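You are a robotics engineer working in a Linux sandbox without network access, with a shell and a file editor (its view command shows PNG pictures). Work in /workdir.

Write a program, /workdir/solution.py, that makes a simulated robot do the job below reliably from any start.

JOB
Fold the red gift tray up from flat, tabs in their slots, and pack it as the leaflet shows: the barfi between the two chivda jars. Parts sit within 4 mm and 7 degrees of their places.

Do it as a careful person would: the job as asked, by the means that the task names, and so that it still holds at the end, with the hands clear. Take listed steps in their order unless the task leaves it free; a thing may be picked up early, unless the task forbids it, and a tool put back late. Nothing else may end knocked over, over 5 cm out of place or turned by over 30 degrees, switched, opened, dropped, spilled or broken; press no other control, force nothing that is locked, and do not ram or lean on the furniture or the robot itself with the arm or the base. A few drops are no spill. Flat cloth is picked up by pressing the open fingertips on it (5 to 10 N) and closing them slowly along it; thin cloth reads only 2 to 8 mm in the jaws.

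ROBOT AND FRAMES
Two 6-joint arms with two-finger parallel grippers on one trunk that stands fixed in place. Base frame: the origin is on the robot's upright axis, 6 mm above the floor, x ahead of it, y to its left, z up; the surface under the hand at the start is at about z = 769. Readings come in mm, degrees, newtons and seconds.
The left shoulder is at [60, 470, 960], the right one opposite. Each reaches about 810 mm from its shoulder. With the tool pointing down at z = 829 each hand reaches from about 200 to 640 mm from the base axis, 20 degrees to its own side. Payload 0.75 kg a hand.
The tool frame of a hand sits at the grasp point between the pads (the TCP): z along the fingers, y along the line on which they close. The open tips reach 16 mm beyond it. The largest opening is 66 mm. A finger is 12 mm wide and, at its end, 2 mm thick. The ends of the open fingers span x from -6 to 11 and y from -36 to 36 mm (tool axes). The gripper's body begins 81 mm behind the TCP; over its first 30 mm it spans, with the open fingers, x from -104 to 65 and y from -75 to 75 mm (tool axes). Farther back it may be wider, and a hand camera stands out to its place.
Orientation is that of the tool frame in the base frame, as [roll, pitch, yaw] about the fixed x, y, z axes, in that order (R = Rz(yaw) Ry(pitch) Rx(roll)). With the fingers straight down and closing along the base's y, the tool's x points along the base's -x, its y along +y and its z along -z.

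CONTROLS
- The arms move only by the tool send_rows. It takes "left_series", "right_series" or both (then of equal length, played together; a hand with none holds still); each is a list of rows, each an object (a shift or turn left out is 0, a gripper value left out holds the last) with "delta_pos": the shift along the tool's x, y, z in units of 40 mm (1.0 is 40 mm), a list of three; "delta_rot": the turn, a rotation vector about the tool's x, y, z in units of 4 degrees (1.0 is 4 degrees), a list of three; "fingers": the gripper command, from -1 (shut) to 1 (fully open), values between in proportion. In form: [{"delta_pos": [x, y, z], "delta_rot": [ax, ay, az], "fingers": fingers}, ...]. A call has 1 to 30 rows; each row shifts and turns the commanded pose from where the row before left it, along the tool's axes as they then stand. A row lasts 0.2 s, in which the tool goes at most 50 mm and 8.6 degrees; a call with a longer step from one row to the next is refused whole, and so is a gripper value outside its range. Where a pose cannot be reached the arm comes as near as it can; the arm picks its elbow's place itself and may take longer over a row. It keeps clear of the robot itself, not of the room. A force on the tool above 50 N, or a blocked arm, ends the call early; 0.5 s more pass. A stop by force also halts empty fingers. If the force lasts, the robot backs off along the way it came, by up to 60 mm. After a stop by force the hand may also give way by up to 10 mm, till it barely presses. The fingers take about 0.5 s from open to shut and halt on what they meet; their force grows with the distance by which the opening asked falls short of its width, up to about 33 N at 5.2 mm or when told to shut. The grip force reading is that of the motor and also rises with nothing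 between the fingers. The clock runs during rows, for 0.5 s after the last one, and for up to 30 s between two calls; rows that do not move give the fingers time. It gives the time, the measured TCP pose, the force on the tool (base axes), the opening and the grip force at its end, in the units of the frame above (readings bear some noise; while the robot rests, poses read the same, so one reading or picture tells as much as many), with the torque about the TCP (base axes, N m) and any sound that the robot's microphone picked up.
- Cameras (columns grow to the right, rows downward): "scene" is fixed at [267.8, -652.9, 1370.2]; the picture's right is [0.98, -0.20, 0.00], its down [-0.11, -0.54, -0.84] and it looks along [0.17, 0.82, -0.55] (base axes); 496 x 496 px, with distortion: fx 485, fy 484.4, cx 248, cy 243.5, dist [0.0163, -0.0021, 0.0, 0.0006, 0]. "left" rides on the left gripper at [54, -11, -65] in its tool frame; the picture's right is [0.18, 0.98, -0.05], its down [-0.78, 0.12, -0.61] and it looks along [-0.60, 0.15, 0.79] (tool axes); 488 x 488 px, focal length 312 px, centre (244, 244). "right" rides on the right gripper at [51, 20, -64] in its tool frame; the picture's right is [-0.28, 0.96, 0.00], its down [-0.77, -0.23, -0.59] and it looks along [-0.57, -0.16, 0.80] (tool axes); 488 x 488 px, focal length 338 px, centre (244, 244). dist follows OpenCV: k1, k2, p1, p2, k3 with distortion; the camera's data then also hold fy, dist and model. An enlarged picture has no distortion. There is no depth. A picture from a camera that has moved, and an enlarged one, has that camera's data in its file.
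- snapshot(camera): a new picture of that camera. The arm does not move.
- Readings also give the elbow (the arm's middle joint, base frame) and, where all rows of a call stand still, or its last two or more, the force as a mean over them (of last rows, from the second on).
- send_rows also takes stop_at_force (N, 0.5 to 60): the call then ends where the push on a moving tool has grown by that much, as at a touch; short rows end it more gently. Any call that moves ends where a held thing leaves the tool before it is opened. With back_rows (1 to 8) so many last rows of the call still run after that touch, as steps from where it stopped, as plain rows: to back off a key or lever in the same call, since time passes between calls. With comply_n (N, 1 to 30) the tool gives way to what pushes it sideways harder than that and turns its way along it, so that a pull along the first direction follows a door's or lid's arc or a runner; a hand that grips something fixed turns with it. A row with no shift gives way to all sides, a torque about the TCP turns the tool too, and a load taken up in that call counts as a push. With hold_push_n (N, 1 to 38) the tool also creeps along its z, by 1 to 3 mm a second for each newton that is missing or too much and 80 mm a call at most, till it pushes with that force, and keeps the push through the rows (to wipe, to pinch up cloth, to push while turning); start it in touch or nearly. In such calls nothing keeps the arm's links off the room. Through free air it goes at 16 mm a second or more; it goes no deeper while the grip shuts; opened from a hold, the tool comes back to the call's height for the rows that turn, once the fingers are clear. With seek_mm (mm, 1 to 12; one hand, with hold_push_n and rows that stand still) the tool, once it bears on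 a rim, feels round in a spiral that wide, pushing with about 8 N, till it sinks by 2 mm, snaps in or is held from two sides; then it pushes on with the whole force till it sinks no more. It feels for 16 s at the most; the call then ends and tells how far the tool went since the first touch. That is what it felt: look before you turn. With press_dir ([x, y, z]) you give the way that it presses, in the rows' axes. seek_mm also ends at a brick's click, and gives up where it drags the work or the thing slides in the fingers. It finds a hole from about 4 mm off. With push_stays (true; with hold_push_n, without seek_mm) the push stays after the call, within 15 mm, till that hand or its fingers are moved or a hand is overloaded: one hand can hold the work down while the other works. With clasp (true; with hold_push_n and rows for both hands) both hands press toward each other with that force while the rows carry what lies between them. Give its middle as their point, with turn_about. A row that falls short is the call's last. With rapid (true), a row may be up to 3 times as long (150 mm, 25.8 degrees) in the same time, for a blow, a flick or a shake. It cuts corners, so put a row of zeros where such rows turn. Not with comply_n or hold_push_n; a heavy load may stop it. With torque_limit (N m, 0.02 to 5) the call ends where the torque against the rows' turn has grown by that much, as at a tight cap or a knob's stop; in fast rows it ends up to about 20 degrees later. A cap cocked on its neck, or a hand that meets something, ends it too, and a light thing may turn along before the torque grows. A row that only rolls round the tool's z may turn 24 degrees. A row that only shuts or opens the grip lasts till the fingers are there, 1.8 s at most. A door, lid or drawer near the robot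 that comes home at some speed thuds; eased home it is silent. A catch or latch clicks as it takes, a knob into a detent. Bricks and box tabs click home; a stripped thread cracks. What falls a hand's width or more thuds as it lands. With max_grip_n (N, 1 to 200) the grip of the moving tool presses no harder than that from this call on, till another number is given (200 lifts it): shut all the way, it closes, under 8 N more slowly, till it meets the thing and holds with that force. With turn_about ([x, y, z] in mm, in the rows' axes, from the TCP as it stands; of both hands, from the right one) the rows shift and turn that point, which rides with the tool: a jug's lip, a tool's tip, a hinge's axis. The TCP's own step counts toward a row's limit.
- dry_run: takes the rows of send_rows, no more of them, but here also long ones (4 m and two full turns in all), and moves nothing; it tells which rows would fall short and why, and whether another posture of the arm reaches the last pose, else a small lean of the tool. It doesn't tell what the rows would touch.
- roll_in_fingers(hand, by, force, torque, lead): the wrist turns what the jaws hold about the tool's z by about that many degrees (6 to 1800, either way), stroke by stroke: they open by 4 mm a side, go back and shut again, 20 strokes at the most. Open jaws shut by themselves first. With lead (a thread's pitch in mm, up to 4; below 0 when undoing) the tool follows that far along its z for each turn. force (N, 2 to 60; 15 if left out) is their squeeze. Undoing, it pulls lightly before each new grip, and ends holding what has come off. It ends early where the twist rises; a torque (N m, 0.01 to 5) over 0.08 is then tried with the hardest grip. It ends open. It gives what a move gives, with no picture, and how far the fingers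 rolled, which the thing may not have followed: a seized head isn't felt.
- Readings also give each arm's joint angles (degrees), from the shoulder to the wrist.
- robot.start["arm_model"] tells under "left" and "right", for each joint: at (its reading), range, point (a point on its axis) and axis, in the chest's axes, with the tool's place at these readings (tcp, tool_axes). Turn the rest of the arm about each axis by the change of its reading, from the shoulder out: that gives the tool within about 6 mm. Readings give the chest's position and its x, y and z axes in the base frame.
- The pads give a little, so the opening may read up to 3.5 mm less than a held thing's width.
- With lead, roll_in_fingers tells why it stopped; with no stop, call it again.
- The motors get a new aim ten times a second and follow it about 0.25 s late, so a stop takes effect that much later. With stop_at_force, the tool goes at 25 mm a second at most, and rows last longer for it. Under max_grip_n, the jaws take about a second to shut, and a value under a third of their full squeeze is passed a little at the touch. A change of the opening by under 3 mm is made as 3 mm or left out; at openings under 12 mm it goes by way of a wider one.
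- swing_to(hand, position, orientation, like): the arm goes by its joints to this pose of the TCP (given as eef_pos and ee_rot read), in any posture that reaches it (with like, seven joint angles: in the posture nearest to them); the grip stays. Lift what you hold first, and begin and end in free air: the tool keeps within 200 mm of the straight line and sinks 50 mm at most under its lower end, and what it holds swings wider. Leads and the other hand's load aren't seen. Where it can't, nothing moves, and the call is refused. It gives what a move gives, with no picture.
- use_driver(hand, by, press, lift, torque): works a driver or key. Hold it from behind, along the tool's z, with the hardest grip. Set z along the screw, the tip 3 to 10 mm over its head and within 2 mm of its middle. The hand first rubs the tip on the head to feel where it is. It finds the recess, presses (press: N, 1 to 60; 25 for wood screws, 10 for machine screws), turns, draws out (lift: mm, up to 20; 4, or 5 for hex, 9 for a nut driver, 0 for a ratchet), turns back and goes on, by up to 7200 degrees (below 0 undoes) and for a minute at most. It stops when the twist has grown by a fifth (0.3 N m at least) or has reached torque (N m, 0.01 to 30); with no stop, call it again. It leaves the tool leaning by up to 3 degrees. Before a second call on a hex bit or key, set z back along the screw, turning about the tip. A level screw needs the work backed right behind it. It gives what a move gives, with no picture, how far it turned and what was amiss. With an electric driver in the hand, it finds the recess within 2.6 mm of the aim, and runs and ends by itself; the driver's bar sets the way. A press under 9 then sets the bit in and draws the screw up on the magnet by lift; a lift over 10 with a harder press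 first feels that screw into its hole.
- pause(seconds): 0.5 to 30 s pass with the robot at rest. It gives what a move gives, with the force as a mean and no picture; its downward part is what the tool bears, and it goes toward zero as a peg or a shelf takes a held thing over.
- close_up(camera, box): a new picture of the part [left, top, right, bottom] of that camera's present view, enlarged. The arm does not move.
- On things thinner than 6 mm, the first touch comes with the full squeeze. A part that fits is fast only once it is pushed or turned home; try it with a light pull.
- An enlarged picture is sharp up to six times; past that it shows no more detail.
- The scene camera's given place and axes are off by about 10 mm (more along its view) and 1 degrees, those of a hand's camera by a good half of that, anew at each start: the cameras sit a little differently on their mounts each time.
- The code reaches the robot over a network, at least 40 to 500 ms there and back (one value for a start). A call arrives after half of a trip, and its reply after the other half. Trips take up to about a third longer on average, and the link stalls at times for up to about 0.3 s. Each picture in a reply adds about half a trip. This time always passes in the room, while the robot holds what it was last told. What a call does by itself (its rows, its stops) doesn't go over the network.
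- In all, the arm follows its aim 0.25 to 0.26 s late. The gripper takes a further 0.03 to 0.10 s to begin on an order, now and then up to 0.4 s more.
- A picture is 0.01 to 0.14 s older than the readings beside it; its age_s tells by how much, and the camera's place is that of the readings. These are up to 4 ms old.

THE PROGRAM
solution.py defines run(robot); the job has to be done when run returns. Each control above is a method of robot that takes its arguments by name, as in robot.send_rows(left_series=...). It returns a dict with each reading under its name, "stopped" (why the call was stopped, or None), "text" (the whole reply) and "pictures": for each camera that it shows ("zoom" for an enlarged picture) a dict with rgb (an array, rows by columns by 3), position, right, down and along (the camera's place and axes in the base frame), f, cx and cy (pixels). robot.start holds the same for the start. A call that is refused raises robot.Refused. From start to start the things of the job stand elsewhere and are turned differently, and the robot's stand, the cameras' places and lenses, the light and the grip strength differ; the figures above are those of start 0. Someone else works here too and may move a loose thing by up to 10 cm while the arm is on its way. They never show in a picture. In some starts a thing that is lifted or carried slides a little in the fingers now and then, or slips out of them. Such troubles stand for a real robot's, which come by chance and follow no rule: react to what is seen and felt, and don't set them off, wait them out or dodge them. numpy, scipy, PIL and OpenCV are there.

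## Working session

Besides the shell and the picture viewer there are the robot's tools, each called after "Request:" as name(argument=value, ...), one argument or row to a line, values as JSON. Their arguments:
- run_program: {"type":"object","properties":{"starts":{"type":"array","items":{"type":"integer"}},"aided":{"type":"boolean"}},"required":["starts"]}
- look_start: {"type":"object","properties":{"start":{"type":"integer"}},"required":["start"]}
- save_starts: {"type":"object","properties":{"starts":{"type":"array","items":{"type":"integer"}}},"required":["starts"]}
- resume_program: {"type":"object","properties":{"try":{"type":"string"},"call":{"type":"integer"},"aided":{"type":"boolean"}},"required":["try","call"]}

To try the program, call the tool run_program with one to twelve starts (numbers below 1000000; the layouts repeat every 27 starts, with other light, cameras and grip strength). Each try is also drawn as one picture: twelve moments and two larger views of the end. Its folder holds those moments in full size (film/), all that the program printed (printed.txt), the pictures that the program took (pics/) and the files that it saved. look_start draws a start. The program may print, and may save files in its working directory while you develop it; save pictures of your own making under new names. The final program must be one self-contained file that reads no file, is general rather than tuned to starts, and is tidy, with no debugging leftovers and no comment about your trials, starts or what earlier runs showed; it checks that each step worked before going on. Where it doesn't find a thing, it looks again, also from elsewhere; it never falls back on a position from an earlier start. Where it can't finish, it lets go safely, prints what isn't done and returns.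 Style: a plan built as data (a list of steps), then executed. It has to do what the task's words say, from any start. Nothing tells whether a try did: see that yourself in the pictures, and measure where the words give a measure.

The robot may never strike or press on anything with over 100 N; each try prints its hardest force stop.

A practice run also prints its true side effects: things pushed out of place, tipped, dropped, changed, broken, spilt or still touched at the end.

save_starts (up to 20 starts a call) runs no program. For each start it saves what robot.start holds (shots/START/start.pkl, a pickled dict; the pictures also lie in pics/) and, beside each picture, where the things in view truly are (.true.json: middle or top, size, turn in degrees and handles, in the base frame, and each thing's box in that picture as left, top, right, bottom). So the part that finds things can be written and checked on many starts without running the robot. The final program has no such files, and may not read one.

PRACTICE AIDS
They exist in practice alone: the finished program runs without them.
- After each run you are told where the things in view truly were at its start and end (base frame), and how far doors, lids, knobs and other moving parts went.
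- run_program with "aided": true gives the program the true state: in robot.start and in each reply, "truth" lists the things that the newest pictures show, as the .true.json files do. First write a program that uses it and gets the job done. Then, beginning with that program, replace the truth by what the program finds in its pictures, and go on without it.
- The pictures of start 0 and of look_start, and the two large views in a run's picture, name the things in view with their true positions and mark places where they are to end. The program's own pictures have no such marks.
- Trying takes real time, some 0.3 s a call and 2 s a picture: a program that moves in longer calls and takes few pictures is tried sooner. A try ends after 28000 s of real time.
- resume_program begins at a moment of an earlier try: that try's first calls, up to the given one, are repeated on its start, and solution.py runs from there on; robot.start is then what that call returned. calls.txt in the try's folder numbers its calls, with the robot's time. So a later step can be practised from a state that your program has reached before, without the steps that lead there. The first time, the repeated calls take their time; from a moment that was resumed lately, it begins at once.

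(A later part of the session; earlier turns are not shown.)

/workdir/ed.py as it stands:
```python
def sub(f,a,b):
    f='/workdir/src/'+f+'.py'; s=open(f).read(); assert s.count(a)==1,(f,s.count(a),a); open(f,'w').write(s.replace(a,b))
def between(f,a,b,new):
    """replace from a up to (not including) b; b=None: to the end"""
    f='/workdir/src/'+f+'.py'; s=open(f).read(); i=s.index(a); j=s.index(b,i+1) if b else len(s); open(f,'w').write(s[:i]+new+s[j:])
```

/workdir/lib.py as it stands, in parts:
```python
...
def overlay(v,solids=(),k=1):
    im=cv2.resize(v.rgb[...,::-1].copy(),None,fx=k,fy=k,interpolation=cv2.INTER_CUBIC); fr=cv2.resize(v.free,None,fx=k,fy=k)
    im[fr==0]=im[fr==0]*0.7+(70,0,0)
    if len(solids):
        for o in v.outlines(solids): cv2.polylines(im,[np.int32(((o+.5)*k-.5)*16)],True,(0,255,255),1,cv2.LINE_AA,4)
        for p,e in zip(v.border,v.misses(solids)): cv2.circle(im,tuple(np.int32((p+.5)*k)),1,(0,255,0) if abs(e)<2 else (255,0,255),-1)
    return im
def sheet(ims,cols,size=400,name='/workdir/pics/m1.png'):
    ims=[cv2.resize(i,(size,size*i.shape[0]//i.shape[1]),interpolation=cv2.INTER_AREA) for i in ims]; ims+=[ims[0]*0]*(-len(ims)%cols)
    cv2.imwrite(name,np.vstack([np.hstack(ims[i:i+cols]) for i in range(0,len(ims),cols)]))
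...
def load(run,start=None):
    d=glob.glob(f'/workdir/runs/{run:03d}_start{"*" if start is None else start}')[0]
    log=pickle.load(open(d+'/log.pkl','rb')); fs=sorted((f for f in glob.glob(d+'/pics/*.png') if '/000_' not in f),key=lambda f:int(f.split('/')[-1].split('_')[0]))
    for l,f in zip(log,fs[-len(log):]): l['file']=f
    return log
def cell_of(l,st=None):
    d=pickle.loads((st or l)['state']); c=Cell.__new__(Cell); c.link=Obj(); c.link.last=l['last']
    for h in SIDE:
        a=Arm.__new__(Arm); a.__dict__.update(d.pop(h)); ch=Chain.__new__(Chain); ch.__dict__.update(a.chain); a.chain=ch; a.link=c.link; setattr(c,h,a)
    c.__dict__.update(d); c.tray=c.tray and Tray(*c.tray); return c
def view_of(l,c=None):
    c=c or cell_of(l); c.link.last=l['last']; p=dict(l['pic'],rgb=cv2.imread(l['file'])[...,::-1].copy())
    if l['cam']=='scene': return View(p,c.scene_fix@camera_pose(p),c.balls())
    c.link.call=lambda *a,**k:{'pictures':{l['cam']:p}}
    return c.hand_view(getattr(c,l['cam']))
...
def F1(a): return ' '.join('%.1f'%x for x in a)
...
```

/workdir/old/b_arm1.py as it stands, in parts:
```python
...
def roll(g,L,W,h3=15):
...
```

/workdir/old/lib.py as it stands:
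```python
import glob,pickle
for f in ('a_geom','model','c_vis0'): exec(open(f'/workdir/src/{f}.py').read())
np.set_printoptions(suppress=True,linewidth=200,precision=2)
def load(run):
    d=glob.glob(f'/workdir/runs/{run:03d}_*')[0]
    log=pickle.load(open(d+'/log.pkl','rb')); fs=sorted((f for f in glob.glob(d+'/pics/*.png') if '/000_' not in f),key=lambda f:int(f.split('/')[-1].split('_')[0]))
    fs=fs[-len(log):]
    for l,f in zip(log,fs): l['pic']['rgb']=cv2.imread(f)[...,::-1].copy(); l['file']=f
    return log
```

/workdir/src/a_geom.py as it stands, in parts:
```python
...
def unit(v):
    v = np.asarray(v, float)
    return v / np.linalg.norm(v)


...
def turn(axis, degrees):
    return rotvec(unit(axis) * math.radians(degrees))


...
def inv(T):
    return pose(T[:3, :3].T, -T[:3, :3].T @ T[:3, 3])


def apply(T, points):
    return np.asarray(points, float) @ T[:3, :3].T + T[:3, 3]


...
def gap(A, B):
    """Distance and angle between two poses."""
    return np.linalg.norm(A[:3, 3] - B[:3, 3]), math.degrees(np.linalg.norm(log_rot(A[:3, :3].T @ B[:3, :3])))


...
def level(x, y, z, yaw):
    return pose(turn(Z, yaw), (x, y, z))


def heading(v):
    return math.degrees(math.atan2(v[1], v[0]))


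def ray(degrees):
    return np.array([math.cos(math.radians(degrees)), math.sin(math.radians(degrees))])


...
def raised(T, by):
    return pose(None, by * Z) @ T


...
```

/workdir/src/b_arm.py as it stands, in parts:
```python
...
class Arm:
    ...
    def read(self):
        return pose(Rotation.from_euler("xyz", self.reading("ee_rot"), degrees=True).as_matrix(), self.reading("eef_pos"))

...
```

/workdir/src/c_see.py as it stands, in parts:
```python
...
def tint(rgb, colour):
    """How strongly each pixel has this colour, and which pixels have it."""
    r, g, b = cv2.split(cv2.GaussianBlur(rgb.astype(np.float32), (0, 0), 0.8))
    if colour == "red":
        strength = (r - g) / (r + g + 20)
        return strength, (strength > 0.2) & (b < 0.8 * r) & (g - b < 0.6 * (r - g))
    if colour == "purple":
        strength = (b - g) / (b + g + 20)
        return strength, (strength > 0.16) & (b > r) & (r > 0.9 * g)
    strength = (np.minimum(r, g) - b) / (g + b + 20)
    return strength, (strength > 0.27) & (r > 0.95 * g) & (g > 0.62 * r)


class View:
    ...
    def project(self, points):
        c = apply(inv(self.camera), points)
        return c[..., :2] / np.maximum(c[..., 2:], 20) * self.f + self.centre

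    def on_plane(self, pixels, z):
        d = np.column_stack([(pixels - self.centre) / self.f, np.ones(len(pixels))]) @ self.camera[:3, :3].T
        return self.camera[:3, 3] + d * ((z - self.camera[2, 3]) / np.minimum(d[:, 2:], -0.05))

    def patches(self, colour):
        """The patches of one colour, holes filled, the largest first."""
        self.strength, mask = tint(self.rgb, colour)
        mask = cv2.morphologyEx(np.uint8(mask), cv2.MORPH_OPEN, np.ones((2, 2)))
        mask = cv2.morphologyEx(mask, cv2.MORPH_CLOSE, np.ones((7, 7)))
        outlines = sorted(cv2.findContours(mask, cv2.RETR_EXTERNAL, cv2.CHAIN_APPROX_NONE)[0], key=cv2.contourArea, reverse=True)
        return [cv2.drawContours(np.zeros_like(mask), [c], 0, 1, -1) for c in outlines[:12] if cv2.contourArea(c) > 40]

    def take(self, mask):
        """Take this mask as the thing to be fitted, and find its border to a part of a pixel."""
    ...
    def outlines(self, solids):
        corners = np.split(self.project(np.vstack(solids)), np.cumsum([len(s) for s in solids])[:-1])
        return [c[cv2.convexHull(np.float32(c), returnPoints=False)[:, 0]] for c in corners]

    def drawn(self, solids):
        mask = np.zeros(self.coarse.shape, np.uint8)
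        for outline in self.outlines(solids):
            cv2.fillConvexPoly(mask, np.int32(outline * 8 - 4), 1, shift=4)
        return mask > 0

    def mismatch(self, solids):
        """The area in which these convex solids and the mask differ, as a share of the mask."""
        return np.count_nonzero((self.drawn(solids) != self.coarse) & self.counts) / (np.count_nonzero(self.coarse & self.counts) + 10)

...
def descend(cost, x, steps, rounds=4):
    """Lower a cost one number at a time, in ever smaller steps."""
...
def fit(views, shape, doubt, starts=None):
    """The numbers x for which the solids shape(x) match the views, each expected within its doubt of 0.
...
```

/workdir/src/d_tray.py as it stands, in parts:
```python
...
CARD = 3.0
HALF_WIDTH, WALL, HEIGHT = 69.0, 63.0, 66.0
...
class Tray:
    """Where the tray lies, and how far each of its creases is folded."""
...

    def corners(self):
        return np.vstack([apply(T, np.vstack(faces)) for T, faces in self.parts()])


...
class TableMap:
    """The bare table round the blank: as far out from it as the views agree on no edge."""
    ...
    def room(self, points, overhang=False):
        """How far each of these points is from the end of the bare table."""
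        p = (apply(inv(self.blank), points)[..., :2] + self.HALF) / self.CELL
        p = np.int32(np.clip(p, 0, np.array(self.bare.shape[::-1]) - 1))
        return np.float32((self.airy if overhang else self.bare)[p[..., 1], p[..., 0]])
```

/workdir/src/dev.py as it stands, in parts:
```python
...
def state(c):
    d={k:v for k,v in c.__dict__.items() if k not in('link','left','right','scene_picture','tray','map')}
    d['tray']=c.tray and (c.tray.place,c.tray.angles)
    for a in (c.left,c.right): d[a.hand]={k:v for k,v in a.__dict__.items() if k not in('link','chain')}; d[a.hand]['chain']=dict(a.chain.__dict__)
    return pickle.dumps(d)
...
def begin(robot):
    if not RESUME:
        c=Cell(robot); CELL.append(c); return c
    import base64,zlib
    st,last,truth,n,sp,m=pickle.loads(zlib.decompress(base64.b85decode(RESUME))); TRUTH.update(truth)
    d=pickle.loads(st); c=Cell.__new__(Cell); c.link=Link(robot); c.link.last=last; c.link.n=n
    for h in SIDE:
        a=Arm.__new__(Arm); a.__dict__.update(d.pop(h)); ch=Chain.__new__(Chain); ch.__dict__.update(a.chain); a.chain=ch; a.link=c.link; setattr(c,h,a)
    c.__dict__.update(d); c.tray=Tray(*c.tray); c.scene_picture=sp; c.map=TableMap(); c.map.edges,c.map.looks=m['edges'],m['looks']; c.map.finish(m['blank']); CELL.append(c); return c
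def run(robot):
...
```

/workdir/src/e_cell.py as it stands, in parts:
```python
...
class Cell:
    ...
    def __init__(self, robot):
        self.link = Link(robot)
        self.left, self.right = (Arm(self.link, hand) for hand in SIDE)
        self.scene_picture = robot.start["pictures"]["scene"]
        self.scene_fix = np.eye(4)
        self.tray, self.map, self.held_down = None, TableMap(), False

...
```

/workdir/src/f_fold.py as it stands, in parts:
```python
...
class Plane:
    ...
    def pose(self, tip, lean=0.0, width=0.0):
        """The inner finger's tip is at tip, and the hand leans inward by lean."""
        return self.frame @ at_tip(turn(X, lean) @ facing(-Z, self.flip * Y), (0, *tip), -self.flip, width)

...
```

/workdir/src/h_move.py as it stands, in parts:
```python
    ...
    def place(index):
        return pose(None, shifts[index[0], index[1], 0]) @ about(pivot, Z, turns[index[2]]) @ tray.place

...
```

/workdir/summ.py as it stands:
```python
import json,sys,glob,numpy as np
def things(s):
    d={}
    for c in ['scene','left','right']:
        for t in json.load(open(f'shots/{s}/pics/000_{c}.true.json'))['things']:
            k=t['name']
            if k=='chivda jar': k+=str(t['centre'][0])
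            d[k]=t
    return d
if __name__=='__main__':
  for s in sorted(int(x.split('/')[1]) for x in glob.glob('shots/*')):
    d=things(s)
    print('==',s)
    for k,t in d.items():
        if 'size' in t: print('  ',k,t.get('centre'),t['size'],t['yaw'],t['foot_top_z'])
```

```bash
cd /workdir && cat > src/i_item.py <<'E'


# ---------------------------------------------------------------- the sweets

BOARD = 10.5  # thickness of the board on which they wait
RING = np.array([(*ray(a), 0) for a in range(0, 360, 10)])


class Barfi:
    name, width, height, squeeze = "barfi", 45.0, 32.0, 6
    hull = np.array([(x, y, z) for x in (-45, 45) for y in (-22.5, 22.5) for z in (0, 32)])
    turns = (0, 180)  # those that leave it the same
    holds = [((x, 0, 16), tilt) for x in (0, -14, 14, -28, 28) for tilt in (0, -10, 10, -20, 20)]

    def __init__(self, place):
        self.place = place

    def distance(self, points):
        p = apply(inv(self.place), points)
        return np.maximum((np.abs(p[..., :2]) - self.hull[-1, :2]).max(-1), p[..., 2] - self.height)


class Jar:
    name, width, height, squeeze = "jar", 52.0, 51.0, 12
    hull = np.vstack([26 * RING, 26 * RING + 51 * Z])
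    turns = range(0, 360, 15)
    holds = [((0, 0, 31), 0)]

    def __init__(self, place):
        self.place = place

    def distance(self, points):
        p = points - self.place[:3, 3]
        return np.maximum(np.linalg.norm(p[..., :2], axis=-1) - self.width / 2, p[..., 2] - self.height)


def sample(picture, pixels):
    return map_coordinates(picture, [pixels[..., 1], pixels[..., 0]], order=1)


def sight_jars(view, floors):
    """The jars that stand in a view at one of these heights. They are told by their round edges, since a lid may glare."""
    dy, dx = np.gradient(np.log(cv2.GaussianBlur(np.float32(view.rgb), (0, 0), 1.0) + 25), axis=(0, 1))
    edges = ((dx + 1j * dy) ** 2).sum(2) / ((dx ** 2 + dy ** 2).sum(2) + 0.04 ** 2)
    yellow, free = np.float32(tint(view.rgb, "yellow")[1]), np.float32(view.free)

    def scores(spots):
        """How well the edges fit a jar on each spot, and how much of that jar would be in sight."""
        toward = view.camera[:3, 3] - spots
        near = toward @ RING.T > Jar.width / 2
        total = seen = whole = 0
        for radius, z, weight in ((25.7, 49.7, 1.0 * ~near), (24.7, 50.7, 0.4 * near), (26, 39, 0.4 * near), (24.8, 1, 0.4 * near)):
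            pixels = view.project(spots[:, None] + radius * RING + z * Z)
            along = (np.roll(pixels, 1, 1) - np.roll(pixels, -1, 1)) @ (1, 1j) + 1e-9
            shown = weight * sample(free, pixels)
            total = total - (shown * (sample(edges, pixels) * along.conj() / along).real).sum(1)
            seen, whole = seen + shown.sum(1), whole + weight.sum(1)
        return total / np.maximum(seen, 0.6 * whole)

    def jar_like(spot):
        lid, side = (view.project(spot + np.vstack([r * RING + z * Z for r, z in rings])) for rings in (((8, 51), (18, 51)), ((24, 45), (22, 25))))
        return sample(np.abs(edges) * free, lid).mean() < 0.15 and sample(yellow, side).mean() > 0.15

    pixels = 3 * np.argwhere(cv2.blur(yellow, (41, 41))[::3, ::3] > 0.05)[:, ::-1]
    spots = np.vstack([view.on_plane(pixels, z + Jar.height) - Jar.height * Z for z in floors])
    score, jars = scores(spots), []
    fine = np.array([(x, y, 0) for x in np.arange(-4, 4.1, 0.4) for y in np.arange(-4, 4.1, 0.4)])
    while len(jars) < 2 and score.max(initial=0) > 0.3:
        lid = view.project(spots[np.argmax(score)] + Jar.height * Z)
        around = np.vstack([view.on_plane(lid[None], z + Jar.height) - Jar.height * Z + fine for z in floors])
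        closer = scores(around)
        spot = around[np.argmax(closer)]
        DEBUG.append((closer.max(), jar_like(spot), spot))  # DEV
        found = closer.max() > 0.42 and jar_like(spot)
        jars += [Jar(pose(None, spot))] * int(found)
        score[np.linalg.norm(view.project(spots + Jar.height * Z) - lid, axis=1) < (35 if found else 10) * view.f / np.linalg.norm(spot - view.camera[:3, 3])] = 0
    return jars


DEBUG = []  # DEV


def sight_barfi(view, floors):
    """The barfi, if it lies in a view at one of these heights, as a list."""
    for patch in view.patches("purple")[:3]:
        view.take(patch)
        middle = view.on_plane(np.argwhere(patch).mean(0)[None, ::-1], np.mean(floors) + 20) - 20 * Z
        area = patch.sum() * (np.linalg.norm(middle - view.camera[:3, 3]) / view.f) ** 2
        if area < 1200 or len(view.border) < 12:
            continue

        def shape(x):
            return [apply(pose(None, middle) @ level(*x), Barfi.hull)]

        x = fit([view], shape, (20, 20, np.ptp(floors), 40), [np.array([0, 0, 0, yaw]) for yaw in (-60.0, 0.0, 60.0)])[0]
        x[2] = min(floors, key=lambda z: abs(z - middle[2] - x[2])) - middle[2]
        x, explained, _ = fit([view], shape, (40, 40, 0, 90), [x])
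        DEBUG.append((explained, view.mismatch(shape(x)), area))  # DEV
        if explained > 0.6 and view.mismatch(shape(x)) < 0.25:
            return [Barfi(pose(None, middle) @ level(*x))]
    return []


def sight_items(view, floors):
    jars = sight_jars(view, floors)
    view.hide([apply(jar.place, jar.hull) for jar in jars])
    return jars + sight_barfi(view, floors)
E
python3 - <<'E'
from ed import *
sub('c_see','''    def drawn(self''','''    def hide(self, solids):
        for solid in solids:
            cv2.fillConvexPoly(self.free, np.int32(self.outlines([solid])[0] * 16), 0, shift=4)

    def drawn(self''')
E
cat > t12.py <<'E'
from lib import *
ims=[]
for s in (7,8,12,22,25,19):
    log=load(66,s)
    for l in log[-6:]:
        c=cell_of(l); v=view_of(l,c); tr=l['truth']['jars']['all']+[l['truth']['barfi pack']]
        DEBUG.clear(); t0=time.time(); items=sight_items(v,[c.table,c.table+BOARD]); out=[]
        for it in items:
            t=min((t for t in tr if it.name in t['name']),key=lambda t:np.linalg.norm(apply(c.W,t['centre'])-it.place[:3,3]))
            e=it.place[:3,3]+it.height/2*Z-apply(c.W,t['centre'])
            out.append(it.name[0]+' '+F1(e)+(' yaw %.1f'%((heading(it.place[:3,0])-t['yaw']-heading(c.W[:3,0])+90)%180-90) if it.name=='barfi' else ''))
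        print(s,l['cam'][0],'%.1fs'%(time.time()-t0),' | '.join(out),'||',' '.join('%.2f/%.2f'%d[:2] for d in DEBUG))
E
python3 t12.py
```

```text
Traceback (most recent call last):
  File "/workdir/t12.py", line 7, in <module>
    DEBUG.clear(); t0=time.time(); items=sight_items(v,[c.table,c.table+BOARD]); out=[]
                                         ~~~~~~~~~~~^^^^^^^^^^^^^^^^^^^^^^^^^^^
  File "/workdir/src/i_item.py", line 107, in sight_items
    return jars + sight_barfi(view, floors)
                  ~~~~~~~~~~~^^^^^^^^^^^^^^
  File "/workdir/src/i_item.py", line 96, in sight_barfi
    x[2] = min(floors, key=lambda z: abs(z - middle[2] - x[2])) - middle[2]
           ~~~^^^^^^^^^^^^^^^^^^^^^^^^^^^^^^^^^^^^^^^^^^^^^^^^^
  File "/workdir/src/i_item.py", line 96, in <lambda>
    x[2] = min(floors, key=lambda z: abs(z - middle[2] - x[2])) - middle[2]
                                             ~~~~~~^^^
IndexError: index 2 is out of bounds for axis 0 with size 1
```

```bash
cd /workdir && sed -i 's/np.mean(floors) + 20) - 20 \* Z/np.mean(floors) + 20)[0] - 20 * Z/' src/i_item.py && python3 t12.py
```

```text
7 s 0.2s  || 0.77/0.00 0.76/0.00 0.37/0.00 0.38/0.00 0.37/0.00 0.36/0.00 0.38/0.00 0.90/0.40
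7 s 0.2s j 2.7 -11.7 -10.0 | j -2.0 0.3 0.5 | b 2.9 -12.3 -10.5 yaw 0.3 || 0.80/1.00 0.81/1.00 0.69/0.11
7 r 0.2s j 0.6 3.6 -10.0 | j -2.5 0.2 0.5 | b -2.1 0.1 0.0 yaw 0.2 || 0.87/1.00 0.85/1.00 0.82/0.12
7 r 0.1s j -2.0 -1.5 0.5 | b -2.0 -1.7 0.0 yaw 1.2 || 0.58/1.00 0.61/0.10
7 r 0.3s j -2.1 0.5 0.5 || 0.87/1.00 0.41/1.00 0.33/1.00 0.24/2.97
7 r 0.3s j -1.9 0.3 0.5 | j -1.9 0.3 0.5 | b 6.2 1.5 -10.5 yaw 0.6 || 0.80/1.00 0.86/1.00 0.92/0.15
8 s 0.1s j 2.4 1.5 0.5 | j 2.5 2.9 0.5 | b 7.3 10.3 -10.5 yaw 0.9 || 0.82/1.00 0.79/1.00 0.89/0.18
8 s 0.2s j 6.8 7.5 -10.0 | j 7.5 8.7 -10.0 | b 9.0 8.7 -10.5 yaw 1.4 || 0.82/1.00 0.83/1.00 0.91/0.06
8 r 0.2s j 2.7 2.4 0.5 | j 2.8 0.4 0.5 || 0.84/1.00 0.88/1.00 0.40/0.25
8 r 0.1s  || 0.52/0.15
8 r 0.2s j 3.4 0.8 0.5 | j 3.5 1.7 0.5 | b 5.5 2.8 0.0 yaw 1.2 || 0.84/1.00 0.72/1.00 0.89/0.13
8 r 0.2s j 3.7 2.6 0.5 | b 12.1 6.2 -10.5 yaw 0.9 || 0.68/1.00 0.61/0.14
12 s 0.2s  || 0.80/0.00 0.73/0.00 0.40/0.00 0.59/0.00 0.35/0.00 0.85/0.27
12 s 0.1s j 1.8 -14.9 -10.0 | j 1.4 -13.4 -10.0 || 0.79/1.00 0.82/1.00 0.55/0.17
12 r 0.1s j -3.2 0.7 0.5 | b 5.3 2.5 -9.5 yaw -1.3 || 0.83/1.00 0.34/0.00 0.87/0.14
12 r 0.2s j -2.5 1.2 0.5 || 0.80/1.00 0.51/0.14
12 r 0.2s j -1.2 2.0 0.5 | b 28.8 -0.6 1.0 yaw -89.1 || 0.82/1.00 0.32/0.00 0.91/0.08
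12 r 0.1s j -2.2 1.5 0.5 | b 8.7 3.8 -9.5 yaw 1.6 || 0.83/1.00 0.75/0.09
22 s 0.1s b 6.0 6.0 -8.5 yaw -0.6 || 0.94/0.25
22 s 0.1s  || 0.32/0.00 0.56/0.18
22 r 0.1s j 5.1 -0.1 1.5 || 0.80/1.00 0.53/0.28
22 r 0.1s  || 0.36/0.18
22 r 0.2s j 2.7 0.3 1.5 | j 4.7 0.9 1.5 | b 15.4 0.6 -8.5 yaw -0.7 || 0.90/1.00 0.73/1.00 0.65/0.08
22 r 0.1s j 5.0 1.4 1.5 || 0.85/1.00 0.55/0.12
25 s 0.3s  || 0.75/0.00 0.71/0.00 0.40/0.00 0.43/0.00 0.39/0.00 0.35/0.00 0.38/0.00 0.33/0.00 0.36/0.00 0.36/0.00 0.68/0.32
25 s 0.2s j 2.2 -16.5 -10.0 | j 1.1 -16.3 -10.0 || 0.78/1.00 0.84/1.00 0.51/0.25
25 r 0.2s j -1.7 2.6 0.5 | j -1.1 1.5 0.5 | b 4.4 1.5 -10.5 yaw -0.2 || 0.90/1.00 0.87/1.00 0.65/0.18
25 r 0.2s j -0.8 2.6 0.5 || 0.91/1.00 0.50/0.11
25 r 0.2s j -1.2 1.4 0.5 | j -0.2 0.8 0.5 | b 0.1 0.2 0.0 yaw 0.1 || 0.89/1.00 0.85/1.00 0.81/0.21
25 r 0.2s j -0.9 1.9 0.5 | j -1.5 2.7 0.5 | b -0.9 1.1 0.0 yaw 0.6 || 0.92/1.00 0.82/1.00 0.72/0.18
19 s 0.1s j 2.2 7.2 -10.0 | j -2.6 3.2 0.5 || 0.84/1.00 0.79/1.00 0.63/0.38
19 s 0.2s j -2.3 2.4 0.5 | j 2.5 6.4 -10.0 || 0.84/1.00 0.85/1.00 0.46/0.27
19 r 0.2s j -3.1 5.1 0.5 | b 3.8 9.9 -10.5 yaw 0.5 || 0.86/1.00 0.36/0.00 0.36/0.00 0.93/0.14
19 r 0.2s j -1.1 4.2 0.5 || 0.60/1.00 0.58/0.10
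19 r 0.2s j -1.7 4.2 0.5 || 0.88/1.00 0.79/0.00 0.37/0.00
19 r 0.2s j -1.3 4.6 0.5 | b 8.9 11.1 -10.5 yaw -0.1 || 0.79/1.00 0.81/0.07
```

```bash
cd /workdir && cat > t13.py <<'E'
from lib import *
ims=[]
for s in (7,8,12,22,25,19):
    log=load(66,s)
    for l in (log[-5],log[-4],log[-3]):
        c=cell_of(l); v=view_of(l,c); t=l['truth']['barfi pack']
        P=c.W@level(*t['centre'],t['yaw'])@pose(None,-16*Z)
        p=v.patches('purple')[0]; v.take(p); im=overlay(v,[apply(P,Barfi.hull)],2)
        u=2*v.project(P[:3,3]+16*Z); r=int(2*v.f*70/np.linalg.norm(P[:3,3]-v.camera[:3,3]))
        im=cv2.getRectSubPix(im,(2*r,2*r),tuple(map(float,u))); ims.append(cv2.resize(im,(260,260),interpolation=cv2.INTER_AREA))
ims=ims[0::3]+ims[1::3]+ims[2::3]
sheet(ims,6,260)
E
python3 t13.py
```

```text
(no output)
```

View /workdir/pics/m1.png

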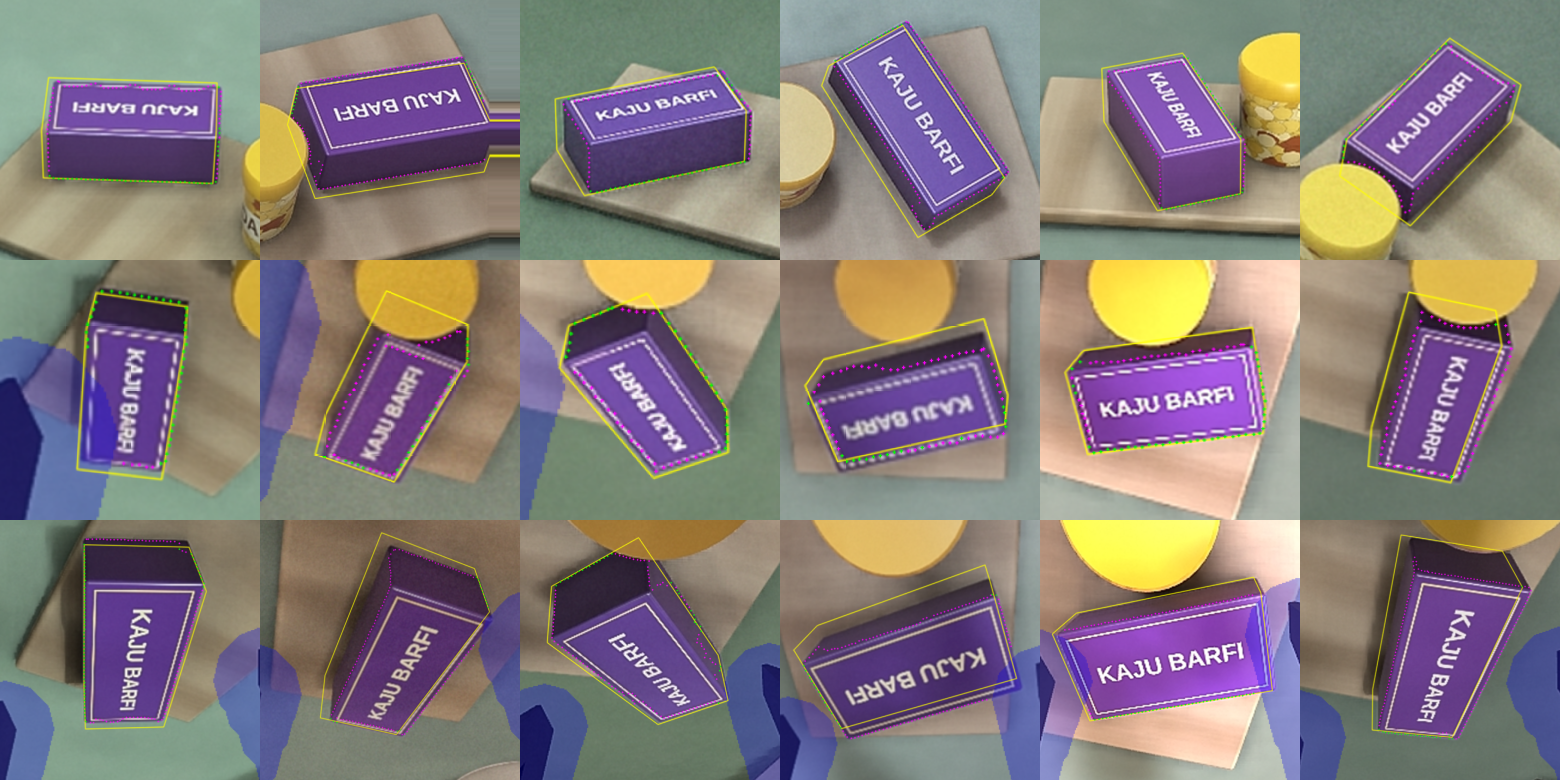

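```bash
cd /workdir && cat > t13.py <<'E'
from lib import *
for s in (7,8,12,22,25,19):
    l=load(66,s)[-3]
    c=cell_of(l); v=view_of(l,c); t=l['truth']['barfi pack']
    P=c.W@level(*t['centre'],t['yaw'])@pose(None,16*Z)
    g=np.log(cv2.GaussianBlur(np.float32(v.rgb[...,1]),(0,0),1.0)+25)
    def pts(x,d):
        a,b=x[3]+d,x[4]+d; u=np.linspace(-.9,.9,20)
        p=np.array([(a*k,sg*b,0) for sg in(1,-1) for k in u]+[(sg*a,b*k,0) for sg in(1,-1) for k in u])
        return sample(g,v.project(apply(P@level(x[0],x[1],0,x[2]),p)))
    cost=lambda x:-np.mean(pts(x,0)-np.maximum(pts(x,-1.8),pts(x,1.8)))
    x,b=min((descend(cost,[dx,dy,0,41,19.],[1,1,1,1,1],5) for dx in(-4,0,4) for dy in(-4,0,4)),key=lambda r:r[1]); print(s,F1(x),b)
E
python3 t13.py
```

```text
7 -4.2 -0.9 -0.1 40.5 18.5 -0.49718076
8 -2.4 -4.9 0.5 40.8 18.6 -0.54394335
12 0.1 0.6 -0.5 41.5 21.1 -0.28443274
22 1.8 2.6 0.2 40.4 18.0 -0.1381383
25 1.4 -0.6 0.1 41.6 18.9 -0.50783443
19 1.2 3.9 -0.4 41.8 19.1 -0.56722814
```

```bash
cd /workdir && python3 - <<'E'
from ed import *
s=open('src/i_item.py').read()
s=s[:s.index('def sight_barfi')]+'''def sight_barfi(view, floors):
    """The barfi, as a list, if it lies in a view at one of these heights. It is told by the white frame on its purple top."""
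    corners = np.array([(41.2, 18.8, 0), (-41.2, 18.8, 0), (-41.2, -18.8, 0), (41.2, -18.8, 0)])
    frame = np.vstack([np.linspace(a, b, n, False) for a, b, n in zip(corners, np.roll(corners, -1, 0), (16, 10, 16, 10))])
    green, free = np.log(np.float32(view.rgb[..., 1]) + 25), np.float32(view.free)
    shifts = np.array([(x, y, 0) for x in range(-26, 27, 2) for y in range(-26, 27, 2)])
    for patch in view.patches("purple")[:3]:
        middles = [view.on_plane(np.argwhere(patch).mean(0)[None, ::-1], z + Barfi.height)[0] for z in floors]
        mm = view.f / np.linalg.norm(middles[0] - view.camera[:3, 3])
        if patch.sum() < 1000 * mm ** 2:
            continue
        box = np.ones([2 * int(1.5 * mm) + 3] * 2)
        thin = cv2.morphologyEx(cv2.GaussianBlur(green, (0, 0), 0.5), cv2.MORPH_TOPHAT, box) * cv2.dilate(patch, box, iterations=2)
        lines = cv2.GaussianBlur(thin, (0, 0), 0.8 * mm + 0.2)

        def score(places, yaw):
            pixels = view.project(places[..., None, :] + frame @ turn(Z, yaw).T)
            shown = sample(free, pixels)
            return (shown * np.tanh(6 * sample(lines, pixels))).sum(-1) / np.maximum(shown.sum(-1), 0.75 * len(frame))

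        found = []
        for places in np.array(middles)[:, None] + shifts:
            rough = np.array([score(places, yaw) for yaw in range(0, 180, 4)])
            step, i = np.unravel_index(np.argmax(rough), rough.shape)
            found.append(descend(lambda x: -score(x[:3], x[3]), np.r_[places[i], 4 * step], (1, 1, 0, 1.5)))
        x, cost = min(found, key=lambda f: f[1])
        DEBUG.append((-cost, -max(f[1] for f in found)))  # DEV
        if cost < -0.45:
            return [Barfi(raised(level(*x), -Barfi.height))]
    return []


def sight_items(view, floors):
    return sight_barfi(view, floors) + sight_jars(view, floors)
'''
s=s.replace('((8, 51), (18, 51))','((5, 51), (12, 51))')
open('src/i_item.py','w').write(s)
sub('c_see','''    def hide(self, solids):
        for solid in solids:
            cv2.fillConvexPoly(self.free, np.int32(self.outlines([solid])[0] * 16), 0, shift=4)

''','')
sub('c_see','strength > 0.27','strength > 0.2')
E
python3 t12.py
```

```text
7 s 0.4s j -1.6 2.0 0.5 | j 3.3 -8.6 -10.0 || 0.30/0.30 0.77/1.00 0.76/1.00
7 s 0.4s b -3.1 1.1 -0.0 yaw -0.2 | j 2.7 -11.7 -10.0 | j -2.0 0.3 0.5 || 0.80/0.80 0.80/1.00 0.81/1.00
7 r 0.4s b -4.4 -0.8 0.0 yaw 0.1 | j 0.6 3.6 -10.0 | j -2.5 0.2 0.5 || 0.85/0.84 0.87/1.00 0.85/1.00
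7 r 0.4s b -3.6 -2.3 0.0 yaw 0.1 | j -2.0 -1.5 0.5 || 0.89/0.78 0.58/1.00
7 r 0.5s j -2.1 0.5 0.5 || 0.05/0.05 0.87/1.00 0.41/1.00 0.33/1.00
7 r 0.9s j -1.9 0.3 0.5 | j -1.9 0.3 0.5 || 0.24/0.22 0.04/0.04 0.80/1.00 0.86/1.00
8 s 0.4s b 7.8 9.9 -10.5 yaw 0.9 | j 2.4 1.5 0.5 | j 2.5 2.9 0.5 || 0.54/0.54 0.82/1.00 0.79/1.00
8 s 0.5s b 9.0 8.8 -10.5 yaw 0.7 | j 6.8 7.5 -10.0 | j 7.5 8.7 -10.0 || 0.97/0.97 0.82/1.00 0.83/1.00
8 r 0.4s b 2.5 2.4 0.0 yaw 0.5 | j 2.7 2.4 0.5 | j 2.8 0.4 0.5 || 0.87/0.85 0.84/1.00 0.88/1.00
8 r 0.3s b 3.5 4.1 0.0 yaw 0.7 || 0.96/0.83
8 r 0.5s j 3.4 0.8 0.5 | j 3.5 1.7 0.5 || 0.30/0.28 0.84/1.00 0.72/1.00
8 r 0.4s b 2.7 3.5 0.0 yaw 0.9 | j 3.7 2.6 0.5 || 0.94/0.87 0.68/1.00
12 s 0.4s j -3.7 0.8 0.5 | j -2.1 2.3 0.5 || 0.45/0.45 0.80/1.00 0.73/1.00
12 s 0.4s b -4.3 0.4 1.0 yaw -0.4 | j 1.8 -14.9 -10.0 | j 1.4 -13.4 -10.0 || 0.94/0.94 0.79/1.00 0.82/1.00
12 r 0.4s b -3.6 -0.5 1.0 yaw -0.2 | j -2.1 1.9 0.5 | j -3.2 0.7 0.5 || 0.88/0.83 0.87/1.00 0.83/1.00
12 r 0.4s b -2.7 0.4 1.0 yaw -0.6 | j -2.5 1.2 0.5 || 0.90/0.67 0.80/1.00
12 r 0.4s b 15.6 5.2 -9.5 yaw -3.6 | j -1.2 2.0 0.5 || 0.47/0.46 0.82/1.00 0.32/1.00
12 r 0.5s b -2.8 -0.1 1.0 yaw -0.8 | j -2.2 1.5 0.5 | j -1.6 3.0 0.5 || 0.90/0.77 0.83/1.00 0.75/1.00
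22 s 0.3s b 2.4 2.4 2.0 yaw 0.1 || 0.59/0.58 0.34/0.00 0.36/0.00
22 s 0.4s b 2.8 2.0 2.0 yaw 0.3 || 0.95/0.94 0.32/0.00
22 r 0.4s b 5.4 1.0 2.0 yaw 1.2 | j 3.3 -2.3 -9.0 | j 5.1 -0.1 1.5 || 0.94/0.85 0.87/1.00 0.80/1.00
22 r 0.4s b 5.4 2.9 2.0 yaw 0.3 | j 4.1 1.6 1.5 || 0.99/0.80 0.88/1.00
22 r 0.5s b 5.2 1.4 2.0 yaw 1.0 | j 2.7 0.3 1.5 | j 4.7 0.9 1.5 || 0.91/0.69 0.90/1.00 0.73/1.00
22 r 0.4s b 6.4 2.5 2.0 yaw 0.8 | j 5.0 1.4 1.5 || 0.99/0.81 0.85/1.00
25 s 0.5s b 2.5 -16.1 -10.5 yaw 0.1 | j -1.6 1.4 0.5 || 0.53/0.53 0.75/1.00 0.71/0.00 0.40/0.00 0.43/0.00 0.39/0.00 0.35/0.00 0.38/0.00 0.33/0.00 0.36/0.00 0.36/0.00
25 s 0.4s b -2.6 1.2 0.0 yaw 0.1 | j 2.2 -16.5 -10.0 | j 1.1 -16.3 -10.0 || 0.94/0.94 0.78/1.00 0.84/1.00
25 r 0.4s b -0.5 0.5 0.0 yaw -0.1 | j -1.7 2.6 0.5 | j -1.1 1.5 0.5 || 0.89/0.77 0.90/1.00 0.87/1.00
25 r 0.4s b -0.0 1.2 0.0 yaw 0.5 | j -0.8 2.6 0.5 || 0.84/0.63 0.91/1.00
25 r 0.5s b 0.5 0.3 0.0 yaw 0.1 | j -1.2 1.4 0.5 | j -0.2 0.8 0.5 || 0.85/0.58 0.89/1.00 0.85/1.00
25 r 0.5s b -0.4 1.2 0.0 yaw 0.1 | j -0.9 1.9 0.5 | j -1.5 2.7 0.5 || 0.94/0.67 0.92/1.00 0.82/1.00
19 s 0.4s b 3.2 6.1 -10.5 yaw 0.0 | j 2.2 7.2 -10.0 | j -2.6 3.2 0.5 || 0.48/0.48 0.84/1.00 0.79/1.00
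19 s 0.4s b 4.5 5.9 -10.5 yaw -0.3 | j -2.3 2.4 0.5 | j 2.5 6.4 -10.0 || 0.95/0.95 0.84/1.00 0.85/1.00
19 r 0.4s b -1.5 5.0 0.0 yaw 0.0 | j -3.1 5.1 0.5 | j -4.2 3.5 0.5 || 0.94/0.87 0.86/1.00 0.94/1.00
19 r 0.4s b 0.2 4.0 0.0 yaw -0.3 | j -1.1 4.2 0.5 || 0.96/0.62 0.60/1.00
19 r 0.2s j -1.7 4.2 0.5 || 0.88/1.00 0.79/0.00 0.37/0.00
19 r 0.4s b 0.8 4.8 0.0 yaw -0.2 | j -1.3 4.6 0.5 || 0.97/0.75 0.79/1.00
```

```bash
cd /workdir && cat > t13.py <<'E'
from lib import *
l=load(66,22)[-5]; c=cell_of(l); v=view_of(l,c)
st,y=tint(v.rgb,'yellow'); im=overlay(v); m=im.copy(); m[y]=(0,255,0)
dy, dx = np.gradient(np.log(cv2.GaussianBlur(np.float32(v.rgb), (0, 0), 1.0) + 25), axis=(0, 1))
edges = ((dx + 1j * dy) ** 2).sum(2) / ((dx ** 2 + dy ** 2).sum(2) + 0.04 ** 2)
sheet([im,m,np.dstack([np.uint8(abs(edges)*255)]*3)],3,480)
E
python3 t13.py
```

```text
(no output)
```

View /workdir/pics/m1.png

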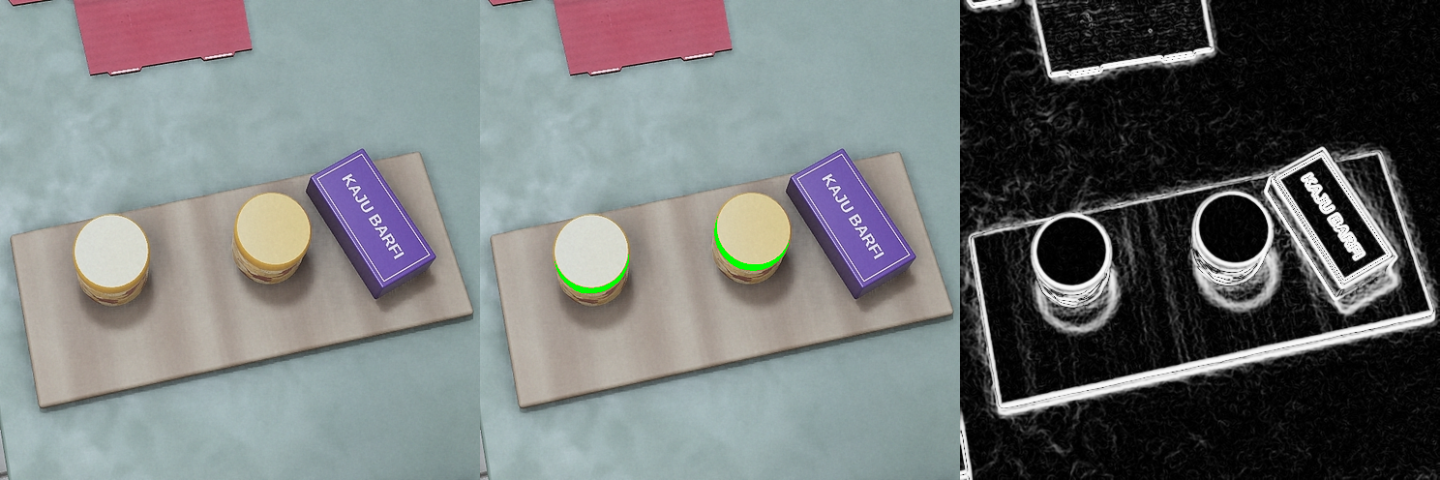

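```bash
cd /workdir && python3 - <<'E'
from ed import *
s=open('src/i_item.py').read()
s=s[:s.index('def sample')]+'''def sample(picture, pixels):
    return map_coordinates(picture, [pixels[..., 1], pixels[..., 0]], order=1)


def sight_jars(view, floors):
    """The jars that stand in a view. They are told by their round edges, since a lid may glare white."""
    smooth = cv2.GaussianBlur(np.float32(view.rgb), (0, 0), 1.0)
    dy, dx = np.gradient(np.log(smooth + 25), axis=(0, 1))
    edges = ((dx + 1j * dy) ** 2).sum(2) / ((dx ** 2 + dy ** 2).sum(2) + 0.04 ** 2)
    yellow, free = np.float32(tint(view.rgb, "yellow")[1]), np.float32(view.free)

    def score(spots):
        near = (view.camera[:3, 3] - spots) @ RING.T > Jar.width / 2
        total = seen = whole = 0
        for radius, z, weight in ((25.7, 49.7, 1.0 * ~near), (24.7, 50.7, 0.4 * near), (26, 39, 0.4 * near), (24.8, 1, 0.4 * near)):
            pixels = view.project(spots[:, None] + radius * RING + z * Z)
            along = (np.roll(pixels, 1, 1) - np.roll(pixels, -1, 1)) @ (1, 1j) + 1e-9
            shown = weight * sample(free, pixels)
            total = total - (shown * (sample(edges, pixels) * along.conj() / along).real).sum(1)
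            seen, whole = seen + shown.sum(1), whole + weight.sum(1)
        return total / np.maximum(seen, 0.6 * whole)

    def share(picture, spot, *rings):
        return sample(picture, view.project(spot + np.vstack([radius * RING + z * Z for radius, z in rings]))).mean()

    lit = (yellow > 0) | (smooth[..., 0] > min(240, 1.15 * np.median(smooth[..., 0]))) & (cv2.blur(yellow, (201, 201)) > 0.001)
    lids = 3 * np.argwhere((lit & (np.abs(edges) < 0.3))[::3, ::3])[:, ::-1]
    rough, jars = score(view.on_plane(lids, floors.middle + Jar.height) - Jar.height * Z), []
    fine = np.array([(x, y, -Jar.height) for x in np.arange(-4, 4.1, 0.4) for y in np.arange(-4, 4.1, 0.4)])
    while len(jars) < 2 and rough.max(initial=0) > 0.35:
        lid = lids[None, np.argmax(rough)]
        spots = np.vstack([view.on_plane(lid, z + Jar.height) + fine for z in floors.heights])
        scores = score(spots) - floors.surprise(spots)
        spot = spots[np.argmax(scores)]
        found = scores.max() > 0.55 and share(np.abs(edges) * free, spot, (5, 51), (12, 51)) < 0.2 and share(yellow, spot, (24, 45), (22, 25)) > 0.1
        DEBUG.append((scores.max(), found))  # DEV
        if found:
            jars.append(Jar(pose(None, spot)))
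        rough[np.linalg.norm(lids - lid, axis=1) < (35 if found else 10) * view.scale(spot)] = 0
    return jars


DEBUG = []  # DEV


def sight_barfi(view, floors):
    """The barfi, as a list, if it lies in a view. It is told by the white frame on its purple top."""
    corners = np.array([(41.2, 18.8, 32), (-41.2, 18.8, 32), (-41.2, -18.8, 32), (41.2, -18.8, 32)])
    frame = np.vstack([np.linspace(a, b, n, False) for a, b, n in zip(corners, np.roll(corners, -1, 0), (16, 10, 16, 10))])
    green, free = cv2.GaussianBlur(np.log(np.float32(view.rgb[..., 1]) + 25), (0, 0), 0.5), np.float32(view.free)
    shifts = np.array([(x, y, -Barfi.height) for x in range(-30, 31, 2) for y in range(-30, 31, 2)])

    def score(spots, yaw):
        pixels = view.project(spots[..., None, :] + frame @ turn(Z, yaw).T)
        shown = sample(free, pixels)
        return (shown * np.tanh(6 * sample(lines, pixels))).sum(-1) / np.maximum(shown.sum(-1), 0.7 * len(frame))

    for patch in view.patches("purple")[:3]:
        spots = view.on_plane(np.argwhere(patch).mean(0)[None, ::-1], floors.middle + Barfi.height) + shifts
        mm = view.scale(spots.mean(0) + Barfi.height * Z)
        if patch.sum() < 1000 * mm ** 2:
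            continue
        box = np.ones([2 * int(1.5 * mm) + 3] * 2)
        thin = cv2.morphologyEx(green, cv2.MORPH_TOPHAT, box) * cv2.dilate(patch, box, iterations=2)
        lines = cv2.GaussianBlur(thin, (0, 0), 1.3 * mm)
        rough = np.array([score(spots, yaw) for yaw in range(0, 180, 4)])
        step, i = np.unravel_index(np.argmax(rough), rough.shape)
        top = view.project(spots[None, i] + Barfi.height * Z)
        lines = cv2.GaussianBlur(thin, (0, 0), 0.8 * mm + 0.2)
        starts = [np.r_[view.on_plane(top, z + Barfi.height)[0, :2], z, 4 * step] for z in floors.heights]
        x, cost = min((descend(lambda x: floors.surprise(x[:3]) - score(x[:3], x[3]), x, (1, 1, 0, 1.5)) for x in starts), key=lambda f: f[1])
        DEBUG.append((-cost, 2))  # DEV
        if cost < -0.6:
            return [Barfi(level(*x))]
    return []


class Floors:
    """The heights at which a thing may stand: on the table, in the tray or on the board."""

    def __init__(self, cell):
        self.cell, self.heights, self.middle = cell, cell.table + np.array([0, CARD, BOARD]), cell.table + BOARD / 2

    def surprise(self, spots):
        """How much better a thing has to fit if it does not stand at the height that is expected there."""
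        inside = self.cell.tray.holds(spots)
        expected = self.heights[np.where(inside, 1, np.where(self.cell.map.room(spots) > 0, 0, 2))]
        return (np.abs(spots[..., 2] - expected) > 1) * np.where(inside, 0.5, 0.06)


def notice(cell, view):
    """Bring what is known of the sweets up to date with a view."""
    floors = Floors(cell)
    seen = sight_barfi(view, floors) + sight_jars(view, floors)

    def outdated(item):
        in_sight = sample(np.float32(view.free), view.project(apply(item.place, item.hull))).mean() > 0.9
        hidden = cell.tray.holds(item.place[:3, 3]) and unit(view.camera[:3, 3] - item.place[:3, 3])[2] < 0.8
        return in_sight and not hidden or any(type(new) is type(item) is Barfi or gap(new.place, item.place)[0] < 35 for new in seen)

    cell.items = seen + [item for item in cell.items if not outdated(item)]
    return seen
'''
s=s.replace('''class Barfi:''','''class Item:
    """A thing to be packed; place is the pose of the middle of its base, and turns are those that leave it the same."""

    def __init__(self, place):
        self.place = place

    def like(self, place):
        """Its place, turned as nearly as can be like another."""
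        return min((self.place @ level(0, 0, 0, yaw) for yaw in self.turns), key=lambda turned: gap(turned, place)[1])


class Barfi(Item):''').replace('class Jar:','class Jar(Item):').replace('''
    def __init__(self, place):
        self.place = place

    def distance''','''
    def distance''').replace("  # those that leave it the same","")
open('src/i_item.py','w').write(s)
sub('c_see','''    def on_plane(self''','''    def scale(self, point):
        """Pixels to a millimetre at a point."""
        return self.f / np.linalg.norm(point - self.camera[:3, 3])

    def on_plane(self''')
sub('d_tray','''    def corners(self):''','''    def holds(self, points):
        return np.all(np.abs(apply(inv(self.place), points)[..., :2]) < (100, HALF_WIDTH), axis=-1)

    def distance(self, points):
        """How far points are from the walls of the finished tray."""
        p = apply(inv(self.place), points)
        return np.max([(np.abs(p[..., :2]) - (110, 72)).max(-1), ((99.8, 67.5) - np.abs(p[..., :2])).min(-1), p[..., 2] - HEIGHT], axis=0)

    def corners(self):''')
sub('e_cell','self.tray, self.map, self.held_down = None, TableMap(), False','self.tray, self.items, self.map, self.held_down = None, [], TableMap(), False')
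sub('dev',"d['tray']=c.tray and","d['items']=[(i.name,i.place) for i in c.items]\n    d['tray']=c.tray and")
sub('dev',"c.tray=Tray(*c.tray); c.scene_picture=sp;","c.tray=Tray(*c.tray); c.items=[(Jar if k=='jar' else Barfi)(p) for k,p in d.get('items',[])]; c.scene_picture=sp;")
s=open('lib.py').read()
s=s.replace("c.tray=c.tray and Tray(*c.tray); return c","""c.tray=c.tray and Tray(*c.tray); c.items=[(Jar if k=='jar' else Barfi)(p) for k,p in d.get('items',[])]
    f=os.path.dirname(l['file'])+'/../map.pkl'
    if os.path.exists(f): c.map=TableMap.__new__(TableMap); c.map.__dict__.update(pickle.load(open(f,'rb')))
    return c""")
open('lib.py','w').write(s)
E
sed -i 's/items=sight_items(v,\[c.table,c.table+BOARD\])/items=notice(c,v)/; s/log\[-6:\]/log[-5:]/' t12.py; python3 t12.py
```

```text
7 s 0.3s b -3.1 1.0 0.0 yaw -0.4 | j -1.8 -0.0 0.5 | j -2.0 0.3 0.5 || 0.80/2.00 0.80/1.00 0.81/1.00
7 r 0.4s b -4.3 -0.7 0.0 yaw 0.1 | j -3.0 0.3 0.5 | j -2.5 0.2 0.5 || 0.87/2.00 0.85/1.00 0.85/1.00
7 r 0.3s b -3.6 -2.2 0.0 yaw 0.1 || 0.89/2.00
7 r 0.4s j -2.1 0.5 0.5 || 0.05/2.00 0.87/1.00
7 r 0.4s j -1.9 0.3 0.5 | j -1.9 0.2 0.5 || 0.25/2.00 0.86/1.00 0.80/1.00
8 s 0.4s b 3.1 3.6 0.0 yaw 0.7 | j 3.0 1.9 0.5 | j 2.9 3.3 0.5 || 0.97/2.00 0.80/1.00 0.83/1.00
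8 r 0.3s b 2.4 2.4 0.0 yaw 0.1 | j 2.8 0.4 0.5 | j 2.7 2.4 0.5 || 0.87/2.00 0.88/1.00 0.84/1.00
8 r 0.2s b 3.5 4.2 0.0 yaw 0.7 || 0.96/2.00
8 r 0.4s j 3.7 2.0 0.5 | j 3.3 0.8 0.5 || 0.29/2.00 0.72/1.00 0.84/1.00
8 r 0.3s b 2.8 3.5 0.0 yaw 0.7 | j 4.9 4.6 -7.0 || 0.94/2.00 0.57/1.00
12 s 0.3s b -4.3 0.4 1.0 yaw -0.6 | j -3.3 -0.4 0.5 | j -2.4 1.1 0.5 || 0.94/2.00 0.79/1.00 0.81/1.00
12 r 0.4s b -3.7 -0.4 1.0 yaw -0.2 | j -2.1 1.9 0.5 | j -3.2 0.7 0.5 || 0.87/2.00 0.87/1.00 0.83/1.00
12 r 0.3s b -2.7 0.4 1.0 yaw -0.8 | j -2.7 1.4 0.5 || 0.89/2.00 0.79/1.00
12 r 0.4s j -1.2 2.0 0.5 || 0.49/2.00 0.82/1.00 0.39/0.00
12 r 0.4s b -2.8 -0.2 1.0 yaw -0.8 | j -1.5 2.8 0.5 | j -2.2 1.5 0.5 || 0.89/2.00 0.75/1.00 0.83/1.00
22 s 0.3s b 2.8 1.9 2.0 yaw 0.3 | j 2.4 1.1 1.5 | j 2.3 0.6 1.5 || 0.95/2.00 0.86/1.00 0.84/1.00
22 r 0.3s b 5.5 1.1 2.0 yaw 1.2 | j 4.1 -0.4 1.5 | j 5.1 -0.1 1.5 || 0.94/2.00 0.86/1.00 0.80/1.00
22 r 0.3s b 5.4 3.0 2.0 yaw 0.3 | j 4.2 1.5 1.5 || 0.99/2.00 0.88/1.00
22 r 0.3s b 5.2 1.5 2.0 yaw 1.0 | j 2.5 0.0 1.5 | j 4.7 0.9 1.5 || 0.90/2.00 0.89/1.00 0.73/1.00
22 r 0.3s b 6.3 2.5 2.0 yaw 0.8 | j 5.1 1.4 1.5 || 0.99/2.00 0.85/1.00
25 s 0.3s b -2.7 1.2 0.0 yaw 0.1 | j -1.4 0.4 0.5 | j -1.4 1.0 0.5 || 0.94/2.00 0.77/1.00 0.83/1.00
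25 r 0.4s b -0.6 0.4 0.0 yaw -0.1 | j -1.7 2.6 0.5 | j -1.1 1.5 0.5 || 0.89/2.00 0.90/1.00 0.87/1.00
25 r 0.4s b 0.1 1.2 0.0 yaw 0.5 | j -1.5 2.5 0.5 || 0.89/2.00 0.92/1.00
25 r 0.4s b 0.6 0.3 0.0 yaw 0.1 | j -0.2 0.8 0.5 | j -1.2 1.4 0.5 || 0.85/2.00 0.85/1.00 0.89/1.00
25 r 0.4s b -0.5 1.3 0.0 yaw 0.1 | j -1.4 2.7 0.5 | j -1.1 1.8 0.5 || 0.94/2.00 0.82/1.00 0.92/1.00
19 s 0.4s b -2.2 0.9 0.0 yaw -0.3 | j -2.4 2.3 0.5 | j -2.9 2.1 0.5 || 0.95/2.00 0.84/1.00 0.85/1.00
19 r 0.4s b -1.5 5.0 0.0 yaw 0.0 | j -4.2 3.4 0.5 | j -3.1 5.1 0.5 || 0.94/2.00 0.94/1.00 0.86/1.00
19 r 0.4s b 0.3 4.0 0.0 yaw -0.3 | j -1.4 4.2 0.5 || 0.96/2.00 0.61/1.00 0.41/0.00
19 r 0.2s j -1.7 4.2 0.5 || 0.79/0.00 0.88/1.00
19 r 0.4s b 0.8 4.8 0.0 yaw -0.2 | j -1.1 4.5 0.5 || 0.97/2.00 0.79/1.00
```

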